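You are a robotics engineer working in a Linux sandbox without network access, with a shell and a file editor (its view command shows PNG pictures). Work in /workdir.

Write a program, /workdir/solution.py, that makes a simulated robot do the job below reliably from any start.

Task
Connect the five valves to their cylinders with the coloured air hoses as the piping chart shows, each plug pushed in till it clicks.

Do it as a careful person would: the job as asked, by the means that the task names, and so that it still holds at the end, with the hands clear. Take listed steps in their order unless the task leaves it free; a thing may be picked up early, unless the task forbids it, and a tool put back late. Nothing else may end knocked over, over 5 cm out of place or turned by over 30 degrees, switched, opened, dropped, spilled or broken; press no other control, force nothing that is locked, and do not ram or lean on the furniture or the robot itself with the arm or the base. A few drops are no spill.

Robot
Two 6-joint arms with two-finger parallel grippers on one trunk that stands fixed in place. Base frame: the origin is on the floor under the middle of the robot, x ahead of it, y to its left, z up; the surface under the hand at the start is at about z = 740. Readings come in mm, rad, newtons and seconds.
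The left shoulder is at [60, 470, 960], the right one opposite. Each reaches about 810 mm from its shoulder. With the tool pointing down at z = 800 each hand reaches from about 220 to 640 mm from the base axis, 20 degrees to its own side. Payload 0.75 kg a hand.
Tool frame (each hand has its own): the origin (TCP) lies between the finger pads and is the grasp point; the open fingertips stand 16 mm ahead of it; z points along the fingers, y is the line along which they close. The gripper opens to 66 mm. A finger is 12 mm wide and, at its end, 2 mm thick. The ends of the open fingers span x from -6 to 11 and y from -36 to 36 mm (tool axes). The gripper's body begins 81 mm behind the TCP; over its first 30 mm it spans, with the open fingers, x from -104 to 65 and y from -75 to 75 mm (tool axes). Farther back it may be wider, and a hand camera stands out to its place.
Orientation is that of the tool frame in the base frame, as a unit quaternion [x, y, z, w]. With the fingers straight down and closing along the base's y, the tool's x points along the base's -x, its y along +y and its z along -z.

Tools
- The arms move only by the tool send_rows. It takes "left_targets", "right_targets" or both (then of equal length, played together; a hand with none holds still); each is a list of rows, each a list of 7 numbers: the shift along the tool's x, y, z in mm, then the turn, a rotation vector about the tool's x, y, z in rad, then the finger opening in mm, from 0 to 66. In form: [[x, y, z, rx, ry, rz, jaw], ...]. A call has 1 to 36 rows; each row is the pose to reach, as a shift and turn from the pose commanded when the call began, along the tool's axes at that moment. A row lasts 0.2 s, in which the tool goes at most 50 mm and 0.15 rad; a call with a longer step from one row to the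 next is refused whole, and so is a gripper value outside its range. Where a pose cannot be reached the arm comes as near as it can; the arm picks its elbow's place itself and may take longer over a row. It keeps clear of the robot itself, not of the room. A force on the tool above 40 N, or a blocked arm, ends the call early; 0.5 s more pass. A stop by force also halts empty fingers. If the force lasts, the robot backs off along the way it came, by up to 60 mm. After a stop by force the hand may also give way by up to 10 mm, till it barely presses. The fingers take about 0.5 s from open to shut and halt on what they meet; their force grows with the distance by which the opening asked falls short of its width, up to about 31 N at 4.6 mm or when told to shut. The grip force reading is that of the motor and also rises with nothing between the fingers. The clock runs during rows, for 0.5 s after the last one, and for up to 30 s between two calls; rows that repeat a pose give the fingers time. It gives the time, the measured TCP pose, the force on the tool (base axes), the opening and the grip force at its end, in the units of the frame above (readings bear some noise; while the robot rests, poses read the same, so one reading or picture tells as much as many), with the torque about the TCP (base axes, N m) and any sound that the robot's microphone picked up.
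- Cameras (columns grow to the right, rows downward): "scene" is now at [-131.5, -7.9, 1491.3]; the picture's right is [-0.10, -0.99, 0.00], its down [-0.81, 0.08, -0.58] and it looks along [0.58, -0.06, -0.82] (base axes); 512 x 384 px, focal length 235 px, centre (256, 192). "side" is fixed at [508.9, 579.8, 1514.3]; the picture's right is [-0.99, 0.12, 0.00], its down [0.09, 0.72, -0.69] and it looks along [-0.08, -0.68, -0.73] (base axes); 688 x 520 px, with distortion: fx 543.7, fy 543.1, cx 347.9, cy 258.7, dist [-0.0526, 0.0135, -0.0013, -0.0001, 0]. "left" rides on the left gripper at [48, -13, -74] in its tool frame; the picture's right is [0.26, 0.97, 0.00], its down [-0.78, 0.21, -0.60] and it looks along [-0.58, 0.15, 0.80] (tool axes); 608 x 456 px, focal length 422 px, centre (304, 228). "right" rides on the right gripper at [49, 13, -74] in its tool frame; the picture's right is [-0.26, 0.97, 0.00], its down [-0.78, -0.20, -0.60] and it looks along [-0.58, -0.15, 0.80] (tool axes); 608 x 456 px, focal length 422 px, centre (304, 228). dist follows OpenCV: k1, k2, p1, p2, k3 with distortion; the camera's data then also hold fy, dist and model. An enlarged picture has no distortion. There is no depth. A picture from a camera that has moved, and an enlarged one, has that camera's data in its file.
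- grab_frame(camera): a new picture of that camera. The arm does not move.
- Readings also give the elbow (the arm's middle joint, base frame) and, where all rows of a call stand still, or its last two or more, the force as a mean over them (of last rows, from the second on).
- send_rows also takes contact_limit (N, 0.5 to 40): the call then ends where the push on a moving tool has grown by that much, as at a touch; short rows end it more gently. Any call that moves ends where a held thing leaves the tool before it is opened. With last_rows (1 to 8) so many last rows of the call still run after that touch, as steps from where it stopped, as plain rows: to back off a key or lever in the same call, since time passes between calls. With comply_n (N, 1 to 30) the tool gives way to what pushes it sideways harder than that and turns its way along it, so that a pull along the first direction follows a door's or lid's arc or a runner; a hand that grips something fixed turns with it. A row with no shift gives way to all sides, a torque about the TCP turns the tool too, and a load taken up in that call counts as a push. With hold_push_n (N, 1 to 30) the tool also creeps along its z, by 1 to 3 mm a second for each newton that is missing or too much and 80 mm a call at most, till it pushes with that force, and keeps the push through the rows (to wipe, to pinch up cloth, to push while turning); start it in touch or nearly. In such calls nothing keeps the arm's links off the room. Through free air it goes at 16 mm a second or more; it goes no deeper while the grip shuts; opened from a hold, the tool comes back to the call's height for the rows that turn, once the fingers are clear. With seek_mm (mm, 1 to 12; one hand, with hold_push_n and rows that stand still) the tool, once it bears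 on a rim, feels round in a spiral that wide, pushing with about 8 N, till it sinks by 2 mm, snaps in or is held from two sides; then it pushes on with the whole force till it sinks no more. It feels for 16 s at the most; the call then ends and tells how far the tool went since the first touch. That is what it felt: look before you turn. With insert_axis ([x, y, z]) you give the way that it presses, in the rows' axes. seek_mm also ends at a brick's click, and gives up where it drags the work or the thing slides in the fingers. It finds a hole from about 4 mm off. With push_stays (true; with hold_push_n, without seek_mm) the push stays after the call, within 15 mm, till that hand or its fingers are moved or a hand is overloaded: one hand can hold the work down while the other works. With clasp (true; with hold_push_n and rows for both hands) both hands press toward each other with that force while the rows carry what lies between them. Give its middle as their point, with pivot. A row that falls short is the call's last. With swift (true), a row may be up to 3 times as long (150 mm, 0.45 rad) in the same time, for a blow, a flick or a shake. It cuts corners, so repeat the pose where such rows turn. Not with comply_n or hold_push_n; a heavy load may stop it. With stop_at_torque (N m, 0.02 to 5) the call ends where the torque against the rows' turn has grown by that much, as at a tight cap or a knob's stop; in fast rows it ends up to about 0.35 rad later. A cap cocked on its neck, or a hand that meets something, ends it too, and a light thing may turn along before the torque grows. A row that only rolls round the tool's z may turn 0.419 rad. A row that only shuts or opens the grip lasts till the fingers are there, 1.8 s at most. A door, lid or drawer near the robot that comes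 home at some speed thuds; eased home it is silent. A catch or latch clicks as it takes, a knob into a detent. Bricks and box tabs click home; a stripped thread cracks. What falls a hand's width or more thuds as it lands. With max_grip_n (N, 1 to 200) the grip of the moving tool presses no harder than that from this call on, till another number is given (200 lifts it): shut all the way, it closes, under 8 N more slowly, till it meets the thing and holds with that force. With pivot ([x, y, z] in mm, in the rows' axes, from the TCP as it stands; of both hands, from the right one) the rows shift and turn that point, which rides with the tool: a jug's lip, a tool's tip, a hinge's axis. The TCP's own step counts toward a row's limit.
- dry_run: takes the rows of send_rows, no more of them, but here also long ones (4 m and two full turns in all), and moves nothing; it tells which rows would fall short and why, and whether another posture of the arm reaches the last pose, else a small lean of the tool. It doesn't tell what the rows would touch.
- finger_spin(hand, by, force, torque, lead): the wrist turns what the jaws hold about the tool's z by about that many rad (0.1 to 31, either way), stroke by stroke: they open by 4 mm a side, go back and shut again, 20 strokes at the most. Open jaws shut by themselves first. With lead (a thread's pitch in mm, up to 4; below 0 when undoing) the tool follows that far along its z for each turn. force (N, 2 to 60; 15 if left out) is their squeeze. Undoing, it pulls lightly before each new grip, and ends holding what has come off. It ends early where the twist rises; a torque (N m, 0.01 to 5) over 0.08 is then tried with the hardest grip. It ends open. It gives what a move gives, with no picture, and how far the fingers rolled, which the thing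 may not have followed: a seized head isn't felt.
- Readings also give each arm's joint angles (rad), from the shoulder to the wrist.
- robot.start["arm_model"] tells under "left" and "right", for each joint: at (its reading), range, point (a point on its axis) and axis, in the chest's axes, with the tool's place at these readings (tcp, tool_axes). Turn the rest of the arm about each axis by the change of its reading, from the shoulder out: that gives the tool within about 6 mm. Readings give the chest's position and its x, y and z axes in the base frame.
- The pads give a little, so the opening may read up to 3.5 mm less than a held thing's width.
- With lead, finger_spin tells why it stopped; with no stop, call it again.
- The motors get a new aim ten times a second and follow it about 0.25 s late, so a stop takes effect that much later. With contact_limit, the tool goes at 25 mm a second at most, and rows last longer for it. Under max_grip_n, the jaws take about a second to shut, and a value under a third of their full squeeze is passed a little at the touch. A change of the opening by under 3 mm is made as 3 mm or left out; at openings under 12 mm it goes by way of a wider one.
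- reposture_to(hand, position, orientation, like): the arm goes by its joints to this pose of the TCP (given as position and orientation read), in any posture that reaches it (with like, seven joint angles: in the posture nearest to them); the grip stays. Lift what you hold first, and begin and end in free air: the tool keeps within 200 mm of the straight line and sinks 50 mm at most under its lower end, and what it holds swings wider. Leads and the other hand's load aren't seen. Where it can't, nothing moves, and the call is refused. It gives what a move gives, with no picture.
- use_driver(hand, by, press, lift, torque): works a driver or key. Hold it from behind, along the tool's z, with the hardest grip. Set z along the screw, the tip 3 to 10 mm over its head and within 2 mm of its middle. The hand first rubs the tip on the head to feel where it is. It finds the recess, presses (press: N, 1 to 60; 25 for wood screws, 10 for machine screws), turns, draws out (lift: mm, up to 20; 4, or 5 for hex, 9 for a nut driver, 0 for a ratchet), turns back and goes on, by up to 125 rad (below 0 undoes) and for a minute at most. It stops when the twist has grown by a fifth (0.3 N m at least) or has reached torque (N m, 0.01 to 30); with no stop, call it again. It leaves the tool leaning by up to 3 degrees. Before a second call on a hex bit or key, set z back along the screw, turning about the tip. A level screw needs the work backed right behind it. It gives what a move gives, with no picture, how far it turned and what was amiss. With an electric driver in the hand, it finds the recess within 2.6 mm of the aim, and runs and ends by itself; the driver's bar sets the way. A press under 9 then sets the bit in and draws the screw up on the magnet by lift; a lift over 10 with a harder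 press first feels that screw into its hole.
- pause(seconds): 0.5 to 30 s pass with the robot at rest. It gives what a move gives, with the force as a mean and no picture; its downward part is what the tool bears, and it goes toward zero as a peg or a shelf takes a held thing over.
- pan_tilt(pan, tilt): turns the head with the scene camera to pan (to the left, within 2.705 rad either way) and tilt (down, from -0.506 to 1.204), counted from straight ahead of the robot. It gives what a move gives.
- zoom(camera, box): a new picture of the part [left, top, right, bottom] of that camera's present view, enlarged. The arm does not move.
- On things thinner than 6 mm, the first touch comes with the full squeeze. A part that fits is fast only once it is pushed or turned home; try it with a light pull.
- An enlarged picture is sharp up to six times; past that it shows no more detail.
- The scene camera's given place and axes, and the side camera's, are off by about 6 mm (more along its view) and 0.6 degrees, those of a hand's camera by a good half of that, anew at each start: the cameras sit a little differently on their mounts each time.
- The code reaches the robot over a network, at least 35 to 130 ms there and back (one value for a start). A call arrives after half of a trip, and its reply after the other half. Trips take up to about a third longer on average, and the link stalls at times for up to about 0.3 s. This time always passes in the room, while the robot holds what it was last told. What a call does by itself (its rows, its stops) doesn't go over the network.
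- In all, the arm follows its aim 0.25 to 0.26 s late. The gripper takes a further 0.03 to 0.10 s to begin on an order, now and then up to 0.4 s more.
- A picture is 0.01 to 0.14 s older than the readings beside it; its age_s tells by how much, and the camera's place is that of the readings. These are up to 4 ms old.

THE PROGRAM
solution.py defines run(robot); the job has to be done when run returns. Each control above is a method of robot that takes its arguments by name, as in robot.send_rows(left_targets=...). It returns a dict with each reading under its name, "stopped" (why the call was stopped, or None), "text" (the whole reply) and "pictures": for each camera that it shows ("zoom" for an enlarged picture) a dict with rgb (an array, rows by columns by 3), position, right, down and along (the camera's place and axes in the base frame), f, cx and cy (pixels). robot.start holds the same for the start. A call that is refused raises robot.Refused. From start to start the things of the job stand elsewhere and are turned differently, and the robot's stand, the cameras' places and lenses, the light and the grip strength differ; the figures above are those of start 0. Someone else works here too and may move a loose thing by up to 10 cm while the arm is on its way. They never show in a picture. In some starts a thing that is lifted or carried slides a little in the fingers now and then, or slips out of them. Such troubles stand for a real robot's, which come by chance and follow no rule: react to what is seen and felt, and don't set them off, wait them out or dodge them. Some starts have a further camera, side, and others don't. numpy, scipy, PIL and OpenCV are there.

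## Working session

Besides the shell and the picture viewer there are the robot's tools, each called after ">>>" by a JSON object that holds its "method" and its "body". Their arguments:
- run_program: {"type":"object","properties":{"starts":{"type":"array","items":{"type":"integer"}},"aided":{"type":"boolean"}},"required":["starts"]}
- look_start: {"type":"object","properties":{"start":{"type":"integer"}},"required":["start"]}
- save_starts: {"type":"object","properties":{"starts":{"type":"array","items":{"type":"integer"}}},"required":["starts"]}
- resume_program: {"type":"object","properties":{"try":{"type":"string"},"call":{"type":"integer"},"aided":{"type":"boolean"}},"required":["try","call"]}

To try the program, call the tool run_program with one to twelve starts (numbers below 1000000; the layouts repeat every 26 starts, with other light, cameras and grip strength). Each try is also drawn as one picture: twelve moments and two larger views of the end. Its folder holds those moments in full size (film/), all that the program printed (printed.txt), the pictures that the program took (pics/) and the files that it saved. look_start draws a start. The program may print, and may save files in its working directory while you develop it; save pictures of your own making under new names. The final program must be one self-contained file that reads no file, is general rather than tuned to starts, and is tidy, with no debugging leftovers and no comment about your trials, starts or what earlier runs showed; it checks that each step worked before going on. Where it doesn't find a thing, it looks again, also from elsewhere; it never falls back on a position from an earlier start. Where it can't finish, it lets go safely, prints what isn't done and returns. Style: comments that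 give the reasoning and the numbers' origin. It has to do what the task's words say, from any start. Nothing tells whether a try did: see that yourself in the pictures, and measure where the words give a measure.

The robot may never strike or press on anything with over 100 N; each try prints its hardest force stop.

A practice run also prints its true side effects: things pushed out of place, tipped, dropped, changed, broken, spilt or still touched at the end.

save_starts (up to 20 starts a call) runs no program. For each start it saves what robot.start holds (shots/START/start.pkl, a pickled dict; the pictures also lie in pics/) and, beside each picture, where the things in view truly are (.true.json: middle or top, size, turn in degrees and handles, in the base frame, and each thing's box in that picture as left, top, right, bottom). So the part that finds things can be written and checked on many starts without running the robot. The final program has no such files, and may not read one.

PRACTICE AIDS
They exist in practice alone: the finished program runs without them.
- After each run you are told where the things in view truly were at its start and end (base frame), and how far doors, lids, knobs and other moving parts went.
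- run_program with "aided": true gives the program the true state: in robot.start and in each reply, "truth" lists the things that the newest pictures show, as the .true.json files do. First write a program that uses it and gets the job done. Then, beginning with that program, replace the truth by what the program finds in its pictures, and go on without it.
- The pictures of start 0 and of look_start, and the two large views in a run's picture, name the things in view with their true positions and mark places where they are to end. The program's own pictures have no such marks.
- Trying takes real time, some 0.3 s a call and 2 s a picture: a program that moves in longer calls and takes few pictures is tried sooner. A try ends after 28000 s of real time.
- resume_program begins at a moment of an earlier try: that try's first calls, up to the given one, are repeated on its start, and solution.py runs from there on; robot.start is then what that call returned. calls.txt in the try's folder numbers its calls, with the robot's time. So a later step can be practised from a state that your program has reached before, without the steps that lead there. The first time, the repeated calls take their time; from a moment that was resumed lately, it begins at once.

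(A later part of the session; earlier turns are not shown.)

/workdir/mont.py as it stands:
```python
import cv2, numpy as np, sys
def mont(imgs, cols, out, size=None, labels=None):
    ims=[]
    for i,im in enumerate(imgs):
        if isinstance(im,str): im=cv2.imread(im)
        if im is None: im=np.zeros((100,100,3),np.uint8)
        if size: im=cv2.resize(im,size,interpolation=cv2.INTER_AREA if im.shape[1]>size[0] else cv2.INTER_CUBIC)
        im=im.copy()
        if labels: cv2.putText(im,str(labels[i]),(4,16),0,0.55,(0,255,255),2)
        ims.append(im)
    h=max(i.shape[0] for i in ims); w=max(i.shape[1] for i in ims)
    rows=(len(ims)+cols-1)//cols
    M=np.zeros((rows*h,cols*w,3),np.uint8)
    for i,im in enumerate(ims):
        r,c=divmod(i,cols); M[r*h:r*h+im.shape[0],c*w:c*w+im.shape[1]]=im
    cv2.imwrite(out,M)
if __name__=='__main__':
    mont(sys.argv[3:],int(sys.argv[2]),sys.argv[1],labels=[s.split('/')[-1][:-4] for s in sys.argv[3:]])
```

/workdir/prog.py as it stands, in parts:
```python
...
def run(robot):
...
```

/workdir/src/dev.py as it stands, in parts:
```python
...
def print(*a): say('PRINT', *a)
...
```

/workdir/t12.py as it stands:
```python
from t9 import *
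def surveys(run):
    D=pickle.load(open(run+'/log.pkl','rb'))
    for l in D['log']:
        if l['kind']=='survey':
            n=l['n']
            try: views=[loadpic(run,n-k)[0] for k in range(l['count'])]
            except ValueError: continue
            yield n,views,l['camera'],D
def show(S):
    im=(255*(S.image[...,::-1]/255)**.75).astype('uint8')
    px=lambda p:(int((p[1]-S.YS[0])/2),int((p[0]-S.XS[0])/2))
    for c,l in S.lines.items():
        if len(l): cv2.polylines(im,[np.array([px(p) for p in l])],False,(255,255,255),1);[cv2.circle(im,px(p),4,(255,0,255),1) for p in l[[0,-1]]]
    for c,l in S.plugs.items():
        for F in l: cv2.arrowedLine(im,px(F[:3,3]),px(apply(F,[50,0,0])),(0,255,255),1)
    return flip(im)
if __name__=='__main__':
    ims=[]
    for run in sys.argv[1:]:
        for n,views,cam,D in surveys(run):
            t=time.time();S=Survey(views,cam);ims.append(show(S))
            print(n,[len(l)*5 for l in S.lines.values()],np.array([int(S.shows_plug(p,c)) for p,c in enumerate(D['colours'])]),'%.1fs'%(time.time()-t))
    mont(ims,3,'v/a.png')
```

```bash
cd /workdir && cat t27.py; cat t30.py; cat t13.py; sed -n 28,56p runs/030_start48/calls.txt | cut -c1-160
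```

```text
from t9 import *
ims=[]
for a in sys.argv[1:]:
    run,n=a.split(':');v,side=loadpic('runs/'+run,int(n));im=(255*(v.rgb[...,::-1]/255)**.7).astype('uint8');ims.append(flip(im) if side in('left','right') else im)
mont(ims,3,'v/a.png')
from t13 import *
np.set_printoptions(precision=1,suppress=True,linewidth=200)
for arg in sys.argv[1:]:
    run,a,b=arg.split(':');D=pickle.load(open('runs/'+run+'/log.pkl','rb'));print(run)
    for l in D['log']:
        if l['kind']=='move' and int(a)<=l['n']<=int(b):
            T=l['pose'];print(l['n'],l['side'][0],T[:3,3]+[0,0,39.3],'q',' '.join('%.3f'%v for v in l['q']),'aim-q',(1000*(l['aim']-l['q'])).round(0) if 'aim' in l else '','gap',l['gap'],'F',l['F'])
from t12 import *
import sys,prog
def mkjob(run,D):
    class R: start=pickle.load(open('shots/%d/start.pkl'%(int(run.split('start')[1])%26),'rb'));Refused=Exception
    j=Job(R);j.colours=D['colours']
    for h,d in zip(j.hands,D['hands']): h.rack,h.mount,h.errors=d['rack'],d['mount'],d['errors']
    return j
def desc(s):
    d=lambda T:'%s %.0f'%(np.round(T[:2,3]),heading(T)/DEG)
    return s and '%s %s %s cost %.0f %s lean %.0f roll %.0f %s %s %s'%(s.colour,PORTS[s.port],s.hand.side,s.cost,d(s.handle),s.grip.lean/DEG,s.grip.roll/DEG,'back'*s.grip.backward,'BARE'*bool(s.bare),('' if s.far is None else 'far %s'%s.far[:2]) if s.place is None else '-> '+d(s.place)+' SWING'*bool(s.via))
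def setup(run,n,views,cam,D):
    j=mkjob(run,D);j.survey=S=Survey(views,cam);j.seated={p for p,c in enumerate(D['colours']) if S.shows_plug(p,c)}
    for p in list(j.seated):
        l=S.lines[D['colours'][p]]
        if not len(l) or np.linalg.norm(l[[0,-1],:2]-(0,PORT_Y[p]),axis=1).min()>35: j.seated.discard(p)
    return j
if __name__=='__main__':
    run=sys.argv[1];want=list(map(int,sys.argv[2:]))
    for n,views,cam,D in surveys(run):
        if want and n not in want: continue
        j=setup(run,n,views,cam,D)
        if want:
            old=j.step_for
            def spy(goal,ends,extra=0):
                s=old(goal,ends,extra);print('     ',goal.colour,PORTS[goal.port],[(round(w[0]),w[1].side[0]) for w in goal.ways],'|',desc(s));return s
            j.step_for=spy
        t=time.time();s=j.next_step();print(n,desc(s),'%.1fs'%(time.time()-t))
28 52.8 s send_rows
29 52.9 s zoom
30 53.1 s zoom
31 53.2 s zoom
32 64.3 s send_rows
33 64.4 s grab_frame
34 66.7 s send_rows
35 66.8 s grab_frame
36 68.4 s send_rows
37 69.4 s send_rows
38 70.4 s send_rows
39 71.5 s send_rows
40 72.5 s send_rows
41 73.9 s send_rows
42 75.4 s send_rows
43 75.5 s grab_frame
44 79.7 s send_rows
45 84.5 s send_rows
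46 91.4 s send_rows
47 97.3 s send_rows
48 100.1 s pause
49 102.4 s send_rows
50 107.0 s send_rows
51 112.3 s send_rows
52 116.7 s send_rows
53 116.8 s grab_frame
54 118.1 s send_rows
55 119.2 s send_rows
56 120.2 s send_rows
```

```bash
cd /workdir && cat > t36.py <<'E'
import re,subprocess,glob,collections,sys
runs=sorted(r for p in sys.argv[1:] for r in glob.glob('runs/%s_*'%p))
out=subprocess.run(['./sum.sh']+runs,capture_output=True,text=True).stdout.split('\n')
res=collections.defaultdict(list)
for i,l in enumerate(out):
    if l.startswith('=='): run=l.split('/')[1]
    m=re.search(r'^\d+ (\w) (\w+) (\w+) .*far \[(-?\d+) (-?\d+)\].* OK',l)
    if m and i+1<len(out):
        n=re.search(r'^\d+ (\w) (\w+) (\w+) \[(-?\d+) (-?\d+)\] (-?\d+)(.*)',out[i+1])
        res[(m[2],m[3],m[4],m[5])].append('%s%s'%(n and (n[4],n[5],n[6]) if n and n[2]==m[2] else '?', '*'+run[2:] if n and ('LAY' in n[7] or '!' in n[7]) else ''))
for k in sorted(res): print(k,' '.join(res[k]).replace("'",'').replace(', ',','))
E
python3 t36.py 026 027 028 030
```

```text
('black', 'D', '-125', '-387') (-134,-382,-64)
('black', 'D', '-150', '-382') (-184,-375,-78)*6_start12 (-162,-373,-69) (-168,-378,-72) (-159,-374,-70) (-172,-365,-74) (-165,-373,-68)*8_start15 (-169,-370,-73) (-188,-373,-75) (-171,-374,-73) (-162,-376,-72) (-174,-374,-77)*8_start20 (-166,-373,-73)*8_start21 (-164,-374,-70) (-170,-379,-76) (-176,-373,-72) (-172,-369,-73) (-164,-376,-71) (-163,-374,-74) (-173,-374,-72) (-171,-369,-76) (-180,-371,-77) (-172,-371,-73) (-163,-376,-73) (-170,-381,-76) (-177,-369,-79)
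('black', 'D', '-185', '-377') (-199,-369,-80)*6_start0 (-213,-363,-77) (-205,-367,-81) (-199,-373,-76) (-212,-372,-87) (-221,-362,-85) (-212,-367,-85) (-222,-388,-92)*6_start9 (-205,-61,-169)*0_start48
('black', 'D', '-215', '-387') (-229,-370,-87)
('blue', 'B', '-150', '-298') (-206,-294,-86) (-168,-291,-73) (-212,-290,-88) (-225,-288,-90) (-226,-288,-90) (-172,-296,-73) (-177,-294,-77) (-169,-293,-72) (-190,-294,-81) (-185,-296,-81) (-171,-293,-73) (-174,-297,-77) (-179,-296,-78) (-173,-297,-77) (-223,-287,-89) (-179,-293,-77) (-217,-291,-91) (-166,-281,-70) (-198,-294,-85) (-235,-285,-95)*0_start38 (-167,-289,-72) (-168,-303,-81) (-267,-260,-94)*0_start48 (-181,-290,-78) (-208,-294,-85)
('blue', 'B', '-185', '-293') (-226,-287,-91) (-219,-288,-87) (-235,-282,-92) (-227,-285,-89) (-200,-290,-84) (-210,-286,-83) (-236,-282,-91) (-281,-267,-106) (-207,-292,-84) (-214,-284,-85)
('blue', 'B', '-215', '-303') ?*6_start3
('green', 'E', '-130', '-354') (-175,-399,-69)*6_start10
('green', 'E', '-150', '-424') (-172,-426,-77) (-174,-416,-74) (-165,-419,-73) (-167,-409,-70)*7_start16 (-47,1,91)*7_start16 (-177,-416,-75)*7_start19 (-187,-410,-78)*7_start21 (-20,-105,-42)*7_start21 (-166,-416,-72)*7_start24 (-121,-321,-77) (-164,-416,-72) (-176,-412,-71) (-159,-422,-70) (-180,-410,-75) (-199,-410,-74) (-171,-415,-74) (-177,-412,-76) (-187,-412,-78) (-184,-410,-75) (-166,-420,-72) (-164,-420,-75) (-183,-420,-78) (-164,-423,-74) (-164,-417,-73)*0_start29 (-179,-416,-75)*0_start30 (-173,-412,-74) (-164,-419,-72) (-163,-420,-73) (-159,-417,-71) (-191,-412,-79) (-177,-414,-75) (-167,-414,-73) (-204,-411,-80) (-172,-416,-75)
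('green', 'E', '-185', '-419') (-207,-422,-86) (-220,-402,-84) (-195,-418,-79) (-209,-414,-82) (-214,-412,-86)
('green', 'E', '-215', '-429') (-231,-410,-92)
('red', 'A', '-130', '354') (-215,407,87) (-142,409,64) (-204,390,-96)*6_start12 (-199,406,74) (-184,393,-120)*6_start3 (-213,407,84) (-177,401,68) (-215,404,84) (-179,408,72)*7_start1 (-121,375,57)*7_start13 (-214,402,85)*7_start16 (-192,407,78)*7_start24 (-192,404,66)*8_start13 (-194,403,76) (-178,410,75) (-207,402,84) (-175,409,70) (-199,388,80)*8_start18 (-198,407,78) (-187,403,77) (-192,407,75) (-147,387,65)*8_start22 (-196,407,72) (-179,406,72) (-176,407,71) (-204,405,81) (-192,398,75) (-203,403,78) (-206,407,82) (-192,406,72) (-196,407,80) (-208,401,83) (-185,405,78) (-168,407,70) (-161,394,66)*0_start49 (-187,410,75)
('red', 'A', '-150', '384') (-202,389,-112)*6_start7
('yellow', 'C', '-150', '340') (-184,333,81) (-175,333,77) (-222,317,86)*7_start1 (-134,324,67)*7_start13 (-179,340,80)*7_start21 (-181,324,77)*7_start24 (-139,322,65) (-177,329,79) (-178,325,74) (-187,326,79) (-161,335,72) (-170,331,75) (-235,288,87) (-230,317,89) (-169,330,79) (-168,339,76) (-165,337,75) (-175,332,81) (-186,341,80) (-202,325,85) (-198,324,77) (-142,327,72)
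('yellow', 'C', '-185', '335') (-191,333,79) (-239,282,92) (-221,326,86) (-250,309,96) (-200,337,87) (-207,324,86)*7_start19 (-202,324,84) (-223,328,89)
('yellow', 'L2', '-125', '-180') (-163,-184,-75)*8_start20 (-168,-183,-78) (-138,-183,-84)
('yellow', 'L2', '-150', '-175') (-136,-182,-82) (-174,-170,-73)*8_start22 (-192,-92,-80)*0_start38
('yellow', 'L2', '-185', '-170') (-211,-161,-84)
('yellow', 'L2', '-215', '-180') (-234,-165,-97)
```

```bash
cd /workdir && python3 mont.py v/a.png 4 $(for n in 0101 0103 0125 0127 0129 0131 0719 0721 0753 0755 0777 0779; do ls runs/030_start48/d${n}_spot.jpg; done); grep -h -A12 "BARE" runs/0{26,27,28,30}_*/dev.txt | grep -E "took gap [0-9]\.|shut to" | sed -E 's/.*(took gap [0-9.]+|shut to [0-9]+).*/\1/' | sort | uniq -c | tr '\n' ';'
```

```text
      3 shut to 0;      5 shut to 1;      4 shut to 2;      1 took gap 1.0;      1 took gap 1.3;      2 took gap 1.5;      2 took gap 2.2;      2 took gap 2.9;      1 took gap 3.6;      1 took gap 3.7;      2 took gap 3.9;      3 took gap 4.0;      1 took gap 4.1;      7 took gap 4.2;      3 took gap 4.3;      2 took gap 4.4;      4 took gap 4.5;      5 took gap 4.6;      1 took gap 4.8;      2 took gap 4.9;      2 took gap 5.0;
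```

View /workdir/v/a.png

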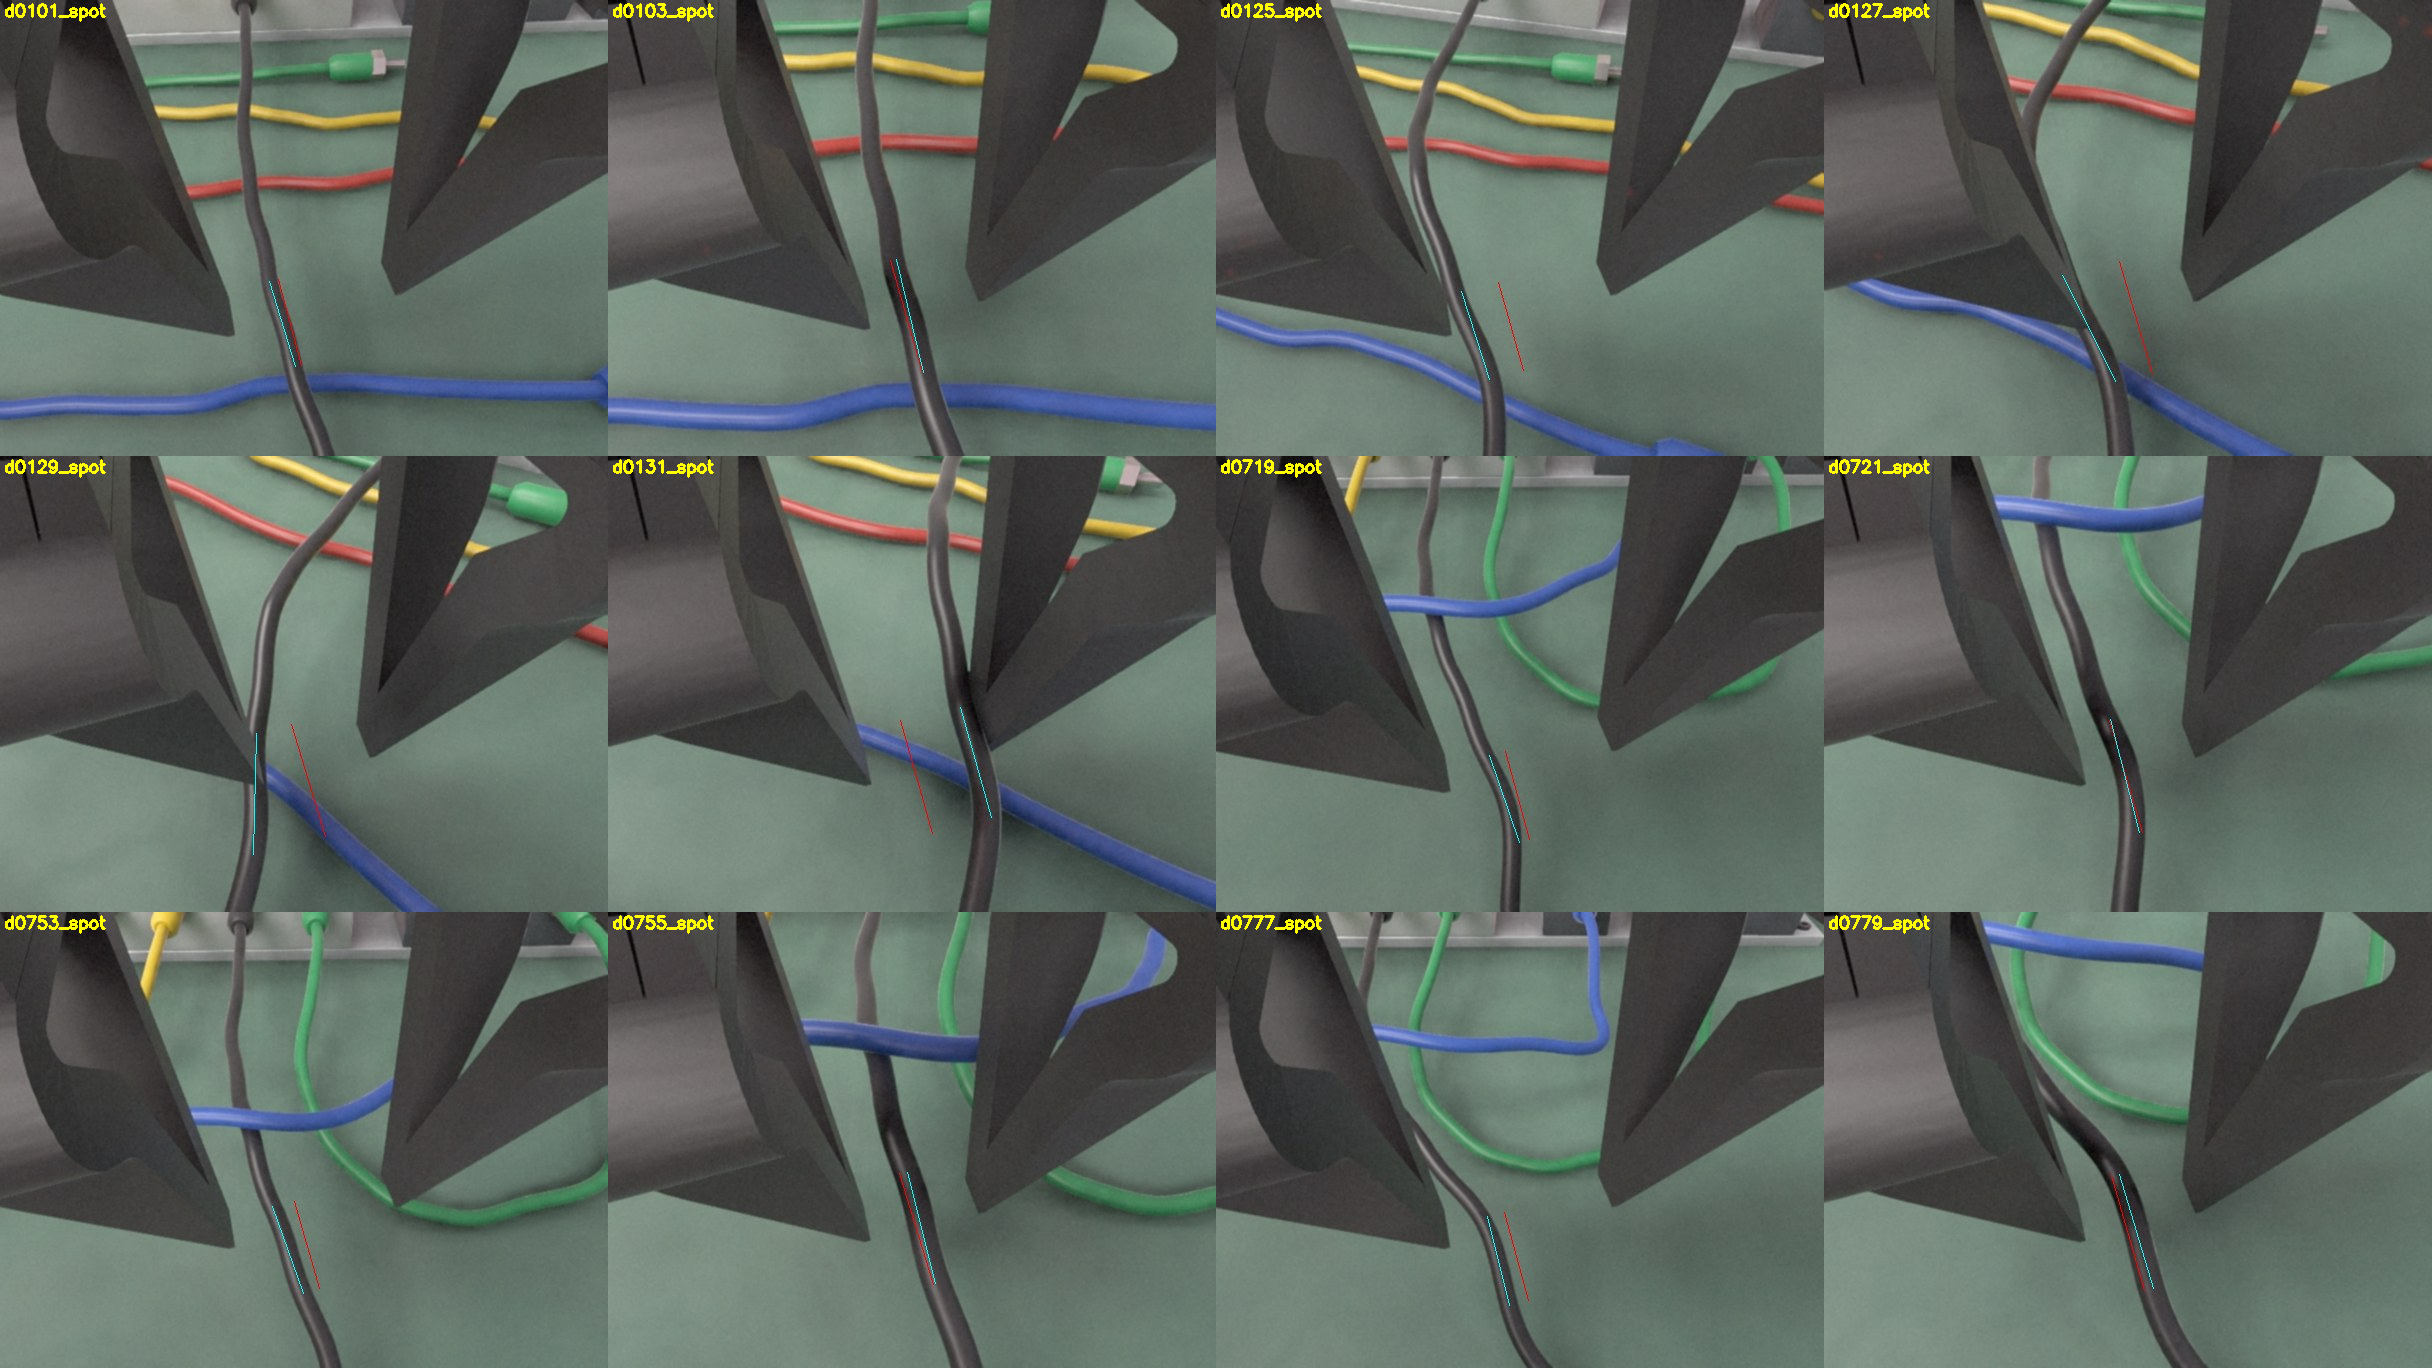

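```bash
cd /workdir && cat src/x1.py; python3 t30.py 030_start48:110:120; python3 mont.py v/a.png 2 runs/030_start48/film/04_197s.png runs/030_start48/film/05_290s.png
```

```text
def _where(job, step, tag):
    hand = step.hand; r = job.robot.grab_frame(camera='scene'); P = hand.pose() @ hand.held
    B = inverse(hand.rack @ nudge(hand.errors[8:14]))
    ts = [(apply(B, t['centre']) - BENCH * Z, t['name'][-4:]) for t in r['truth'] if t['name'].startswith(step.colour) and 'hose' in t['name']]
    say('AT', tag, P[:3, 3] - BENCH * Z, 'yaw %.0f' % (heading(P) / DEG), *['%s %s' % (n, p) for p, n in ts])
def _go(job, step, x, y, z, yaw, pace=.5, tag=''):
    hand = step.hand
    T = frame(spin(Z, yaw * DEG), (x, y, BENCH + z)) @ inverse(unrolled(hand.held))
    angles = route(hand, [T])
    if angles is None: say('UNREACHABLE', x, y, z, yaw); return
    hand.follow(angles, pace); _where(job, step, tag)
def _pay(job, step):
    v = {271: 0}.get(int(job.robot.start['left_position'][0]), None)
    v = VARIANT[min(VARIANT, key=lambda k: abs(k - job.robot.start['left_position'][0]))]
    say('VARIANT', v); x, y = step.handle[:2, 3]; h = heading(step.handle) / DEG
    go = lambda *a, **k: _go(job, step, *a, **k)
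    _where(job, step, 'start')
    if v == 0:
        for p in [(-99, y, 250, h / 2), (-99, y, 491, 0), (-112, -398, 491, 0), (-112, -398, 491, 0), (-112, -330, 420, 0), (-112, -260, 340, 0), (-112, -170, 240, 0), (-114, -85, 146, 0), (-85, -80, 40, 0)]: go(*p)
    else:
        for p in [(x, -400, 200, -90), (-170, -460, 490, -90), (-170, -460, 490, -90), (-90, -400, 490, 0), (-170, -330, 490, 70), (-170, -330, 490, 70)]: go(*p)
        for p in ([(-170, -300, 400, 70), (-170, -230, 300, 70), (-160, -150, 200, 60), (-114, -85, 130, 30), (-85, -80, 40, 0)] if v == 1 else
                  [(-170, -330, 400, 80), (-170, -300, 300, 80), (-170, -200, 200, 80), (-170, -84, 100, 80), (-114, -85, 100, 40), (-85, -80, 40, 0)]): go(*p)
    Survey(job.bench_views(), job.camera)
    raise RuntimeError('end of experiment')
Job.pay_out = _pay
VARIANT = {283.2: 0, 271.5: 1, 339.1: 2}
030_start48
110 r [-189.7  -68.9   59.6] q 0.930 0.433 1.902 0.012 0.789 0.702 aim-q [  7. -30. -10.  -0.   2.  -2.] gap 1.5 F [0.3, 0.2, -7.5]
111 r [-122.7  -50.8  146.5] q 0.833 0.425 1.566 0.016 1.129 0.590 aim-q [ -3. -28. -12.  -5.   3.  -4.] gap 1.5 F [-0.6, 0.5, -6.8]
112 r [-108.   -69.9  146.1] q 0.782 0.412 1.589 0.012 1.115 -0.154 aim-q [ -4. -29.   2.   1.  -2. -10.] gap 1.5 F [7.7, 9.9, -2.9]
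113 r [-100.1  -96.9  144.9] q 0.721 0.377 1.649 0.026 1.093 -0.691 aim-q [ -1. -29.  -1.  -4.  -2.   1.] gap 1.5 F [8.5, 7.9, -2.8]
114 r [-125.4 -116.5   71.5] q 0.728 0.416 1.880 0.023 0.808 -0.686 aim-q [ 8.  3.  0. -7.  3. 15.] gap 1.5 F [0.4, 0.5, 3.3]
115 r [-142.1 -125.1   28.4] q 0.742 0.480 1.966 0.017 0.665 -0.672 aim-q [ 0. -5.  1. -1.  3.  8.] gap 1.5 F [1.6, 0.8, 3.6]
116 r [-144.4 -126.5   22.3] q 0.743 0.490 1.977 0.019 0.644 -0.670 aim-q [-1. -3. -3. -2.  3. -1.] gap 1.5 F [0.1, 1.3, 3.7]
117 r [-145.3 -127.3   17.2] q 0.743 0.503 1.978 0.019 0.635 -0.670 aim-q [-3. -4. -8. -2.  4. -3.] gap 1.5 F [-2.2, -1.2, 3.9]
118 r [-145.2 -127.2   17.2] q 0.743 0.503 1.978 0.019 0.635 -0.670 aim-q [-3. -4. -7. -2.  4. -3.] gap 54.6 F [1.8, 1.7, -0.1]
119 r [-156.6 -126.4   60.4] q 0.766 0.376 2.003 0.017 0.735 -0.641 aim-q [ -3. -26.  -5.  -0.  12.  -8.] gap 54.6 F [5.8, 5.4, -5.1]
120 r [-158.9 -349.3  260. ] q 0.149 -0.377 2.160 0.003 1.189 -0.028 aim-q [ -9. -14. -14.   6.  -5.  -4.] gap 54.6 F [0.4, 0.6, -5.1]
```

View /workdir/v/a.png

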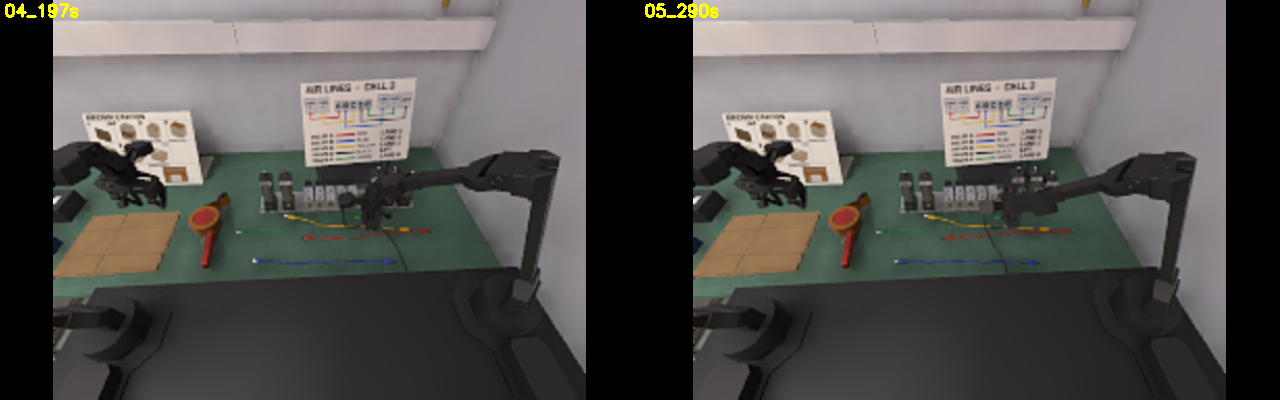

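```bash
cd /workdir && python3 mont.py v/a.png 3 runs/030_start49/d0{031,042,063,084,231,253,272,296,317}_survey.jpg runs/030_start51/d0{358,396,413}_survey.jpg; awk -F'[][ ]' '$2>=231 && $2<=272' runs/030_start49/dev.txt | grep -v "     tip" | cut -c1-200
```

```text
[231 367s] TAKE left red LANE 1 [-161.9  394.5  -31.3] yaw 66 pitch 0.0 lean 40 roll 18   crowd 1.00 cost -63
[233 374s]     search share 0.79 x [-5.  -1.6  1.8] [-24.1   3.9  -4.4]
[233 374s]  spot [-162.5  389.3  -29.5] yaw 62 pitch -3.8 moved [-0.5 -5.2  1.8]
[235 377s]     search share 0.87 x [ 0.4 -0.  -0.1] [-22.1   0.5  -0. ]
[235 377s]  spot [-162.3  389.6  -29.7] yaw 62 pitch -4.3 moved [ 0.2  0.3 -0.1]
[243 386s]  took gap 14.1 held [ 3.8  0.  11.9] lean 40.4 skew 0.0
[243 386s] LAY [-141.   354.5  -31.3] yaw 66 pitch 0.0 
[244 388s]   carried [-138.4  352.2    1.5] err [ 2.5 -2.5  3.2] F [-2.3  1.8  2.5]
[253 398s] TAKE left red LANE 1 [-173.7  384.2  -31.3] yaw 72 pitch 0.0 lean 40 roll 0   crowd 1.00 cost -70
[255 406s]     search share 0.83 x [-3.7 -1.3  1.4] [-26.9   0.3  -2.1]
[255 406s]  spot [-173.6  380.3  -29.9] yaw 70 pitch -0.3 moved [ 0.1 -3.9  1.4]
[257 409s]     search share 0.92 x [ 1.5 -0.1 -0.9] [-26.4   0.1  -0.2]
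[257 409s]  spot [-173.   381.6  -30.8] yaw 70 pitch -0.4 moved [ 0.6  1.3 -0.9]
[265 417s] PRINT Setback with the red hose for LANE 1: something is in the way of a finger
[272 426s] TAKE left red LANE 1 [-197.1  163.4  -31.3] yaw 138 pitch 0.0 lean 0 roll 0 back BARE crowd 0.00 cost 4
```

View /workdir/v/a.png

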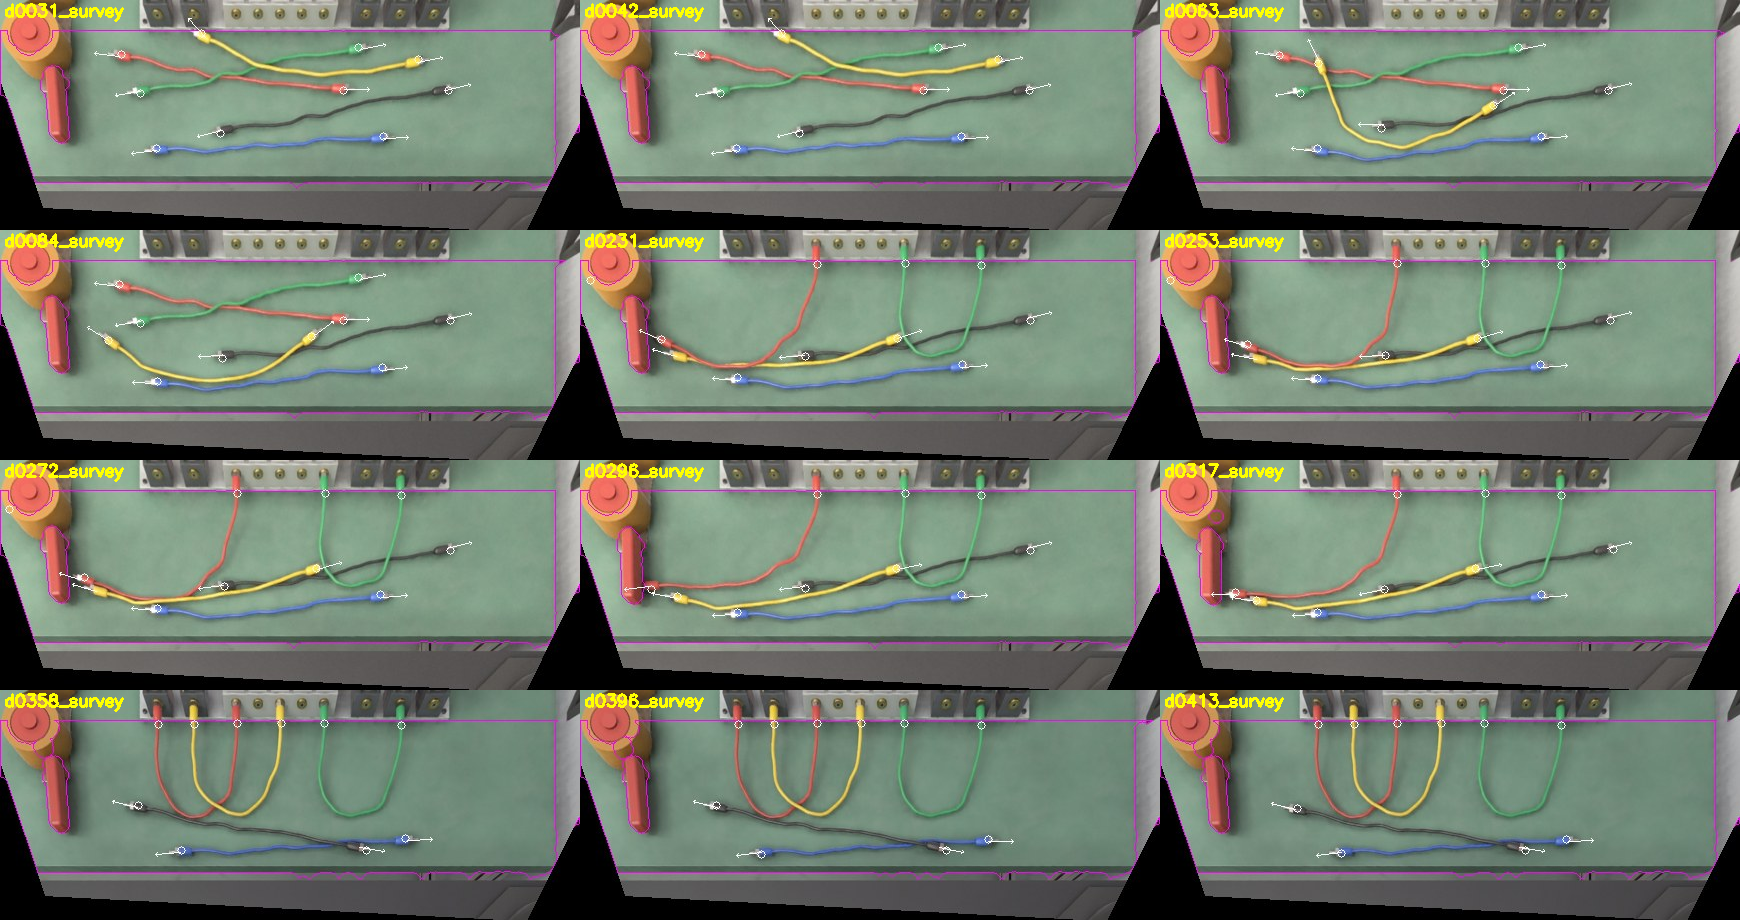

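```bash
cd /workdir && cat > t37.py <<'E'
import re,glob,sys,numpy as np
ok=[];bad=[]
for run in sorted(r for p in sys.argv[1:] for r in glob.glob('runs/%s_*'%p)):
    seq=[]
    for l in open(run+'/dev.txt'):
        if '  touch' in l: seq=[]
        m=re.search(r'tip \[ *(-?[\d.]+).*f ([\d.]+) F \[([^\]]*)\]',l)
        if m: seq.append((float(m[1]),float(m[2]),np.linalg.norm(list(map(float,m[3].split())))))
        if '  push' in l and seq:
            if 'True' in l: ok.append(max([s[2] for s in seq[:-1]] or [0]))
            elif seq[-1][0]>3: bad.append((run[2:],seq[-1][0],seq[-1][1],round(seq[-1][2])))
        if 'STOPPED' in l and seq: bad.append((run[2:],'STOP',[(s[0],s[1],round(s[2])) for s in seq[-2:]]));seq=[]
        if 'SEATED' in l or 'TAKE' in l: seq=[]
print(len(ok),np.histogram(ok,np.arange(0,44,4))[0]);print(*bad,sep='\n')
E
python3 t37.py 028 030; cat t9.py; sed -n 1,20p t12.py
```

```text
240 [  0   0   0   0   1  66 108  58   7   0]
('ns/028_start15', 9.9, 20.0, 36)
('ns/028_start18', 7.3, 20.0, 29)
('ns/028_start21', 8.2, 20.0, 31)
('ns/028_start23', 8.7, 20.0, 35)
('ns/030_start27', 12.7, 20.0, 37)
('ns/030_start29', 'STOP', [(6.8, 14.0, 30), (7.0, 17.0, 36)])
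('ns/030_start31', 8.2, 20.0, 37)
('ns/030_start31', 'STOP', [(8.0, 17.0, 37), (8.2, 20.0, 37)])
('ns/030_start34', 6.9, 20.0, 37)
('ns/030_start38', 'STOP', [(8.3, 11.0, 26), (8.7, 14.0, 33)])
('ns/030_start42', 6.9, 20.0, 33)
('ns/030_start48', 11.4, 20.0, 33)
('ns/030_start49', 9.8, 20.0, 38)
from util import *
import sys,json,os
def loadpic(run,n):
    calls=[int(l.split()[0]) for l in open(run+'/calls.txt') if 'grab_frame' in l or 'zoom' in l]
    p=sorted([p for p in glob.glob(f'{run}/pics/*.png') if '/000_' not in p],key=lambda p:int(os.path.basename(p).split('_')[0]))[calls.index(n)];j=json.load(open(p[:-4]+'.json'));j['rgb']=cv2.imread(p)[...,::-1];return View(j),p.split('_')[-1][:-4]
def cases(run):
    D=pickle.load(open(run+'/log.pkl','rb'));gap={};out={}
    for l in D['log']:
        if l['kind']=='move': gap[l['side']]=l['gap']
        if l['kind']=='plugfit' and l['n'] not in out:
            v,side=loadpic(run,l['n']);h=[h for h in D['hands'] if h['side']==side][0];held=gap[side]<18
            for s in ([1 if side=='right' else -1] if held else (-1,1)): v.hide(apply(h['mount'],finger_hull(gap[side],s)),2 if held else 4)
            out[l['n']]=dict(l,view=v,held=held,mount=h['mount'],side=side,gap=gap[side])
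    return out
def crop(view,colour,T,k=2,txt='',half=75):
    im=draw(view,lambda e:plug_edges(e,colour),T,k,mask=False,r=1.);c=(view.pixels(apply(T,[-5,0,0]))*k).astype(int)
    im=flip(cv2.getRectSubPix(im,(2*half*k,2*half*k),(float(c[0]),float(c[1]))));cv2.putText(im,txt,(3,292),0,.5,(255,255,255),1);return im
if __name__=='__main__':
    C=cases(sys.argv[1]);ims=[]
    for n in map(int,sys.argv[2:]):
        c=C[n];t=time.time()
        prior=spread([4,.4,2.5],[40,3,.7]) if c['held'] else spread([5,3,3],[40,1.5,5])
        T=c['T']
        if c['held']:
            h=inverse(c['mount'])@T;x=unit(h[:3,0]*(1,0,1));z=np.cross(x,Y);T=c['mount']@frame(np.c_[x,Y,z],h[:3,3]*(1,0,1))
        f=fit_plug(c['view'],c['colour'],T,prior);d=numbers(inverse(c['T'])@f.pose);h=inverse(c['mount'])@f.pose
        print(n,c['colour'],'%.2f %.2f'%(f.share,f.score),'old %.2f'%c['share'],d[:3],'%.1fs'%(time.time()-t),(apply(h,GRIP*X),'tip',apply(h,TIP*X),'lean %.1f skew %.1f roll %.0f'%(np.arctan2(h[2,0],-h[0,0])/DEG,np.arcsin(h[1,0])/DEG,f.x[3]/DEG%60)) if c['held'] else '')
        ims.append(crop(c['view'],c['colour'],f.pose,txt='%d %.2f'%(n,f.share)))
    mont(ims,6,'v/a.png')
from t9 import *
def surveys(run):
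    D=pickle.load(open(run+'/log.pkl','rb'))
    for l in D['log']:
        if l['kind']=='survey':
            n=l['n']
            try: views=[loadpic(run,n-k)[0] for k in range(l['count'])]
            except ValueError: continue
            yield n,views,l['camera'],D
def show(S):
    im=(255*(S.image[...,::-1]/255)**.75).astype('uint8')
    px=lambda p:(int((p[1]-S.YS[0])/2),int((p[0]-S.XS[0])/2))
    for c,l in S.lines.items():
        if len(l): cv2.polylines(im,[np.array([px(p) for p in l])],False,(255,255,255),1);[cv2.circle(im,px(p),4,(255,0,255),1) for p in l[[0,-1]]]
    for c,l in S.plugs.items():
        for F in l: cv2.arrowedLine(im,px(F[:3,3]),px(apply(F,[50,0,0])),(0,255,255),1)
    return flip(im)
if __name__=='__main__':
    ims=[]
    for run in sys.argv[1:]:
```

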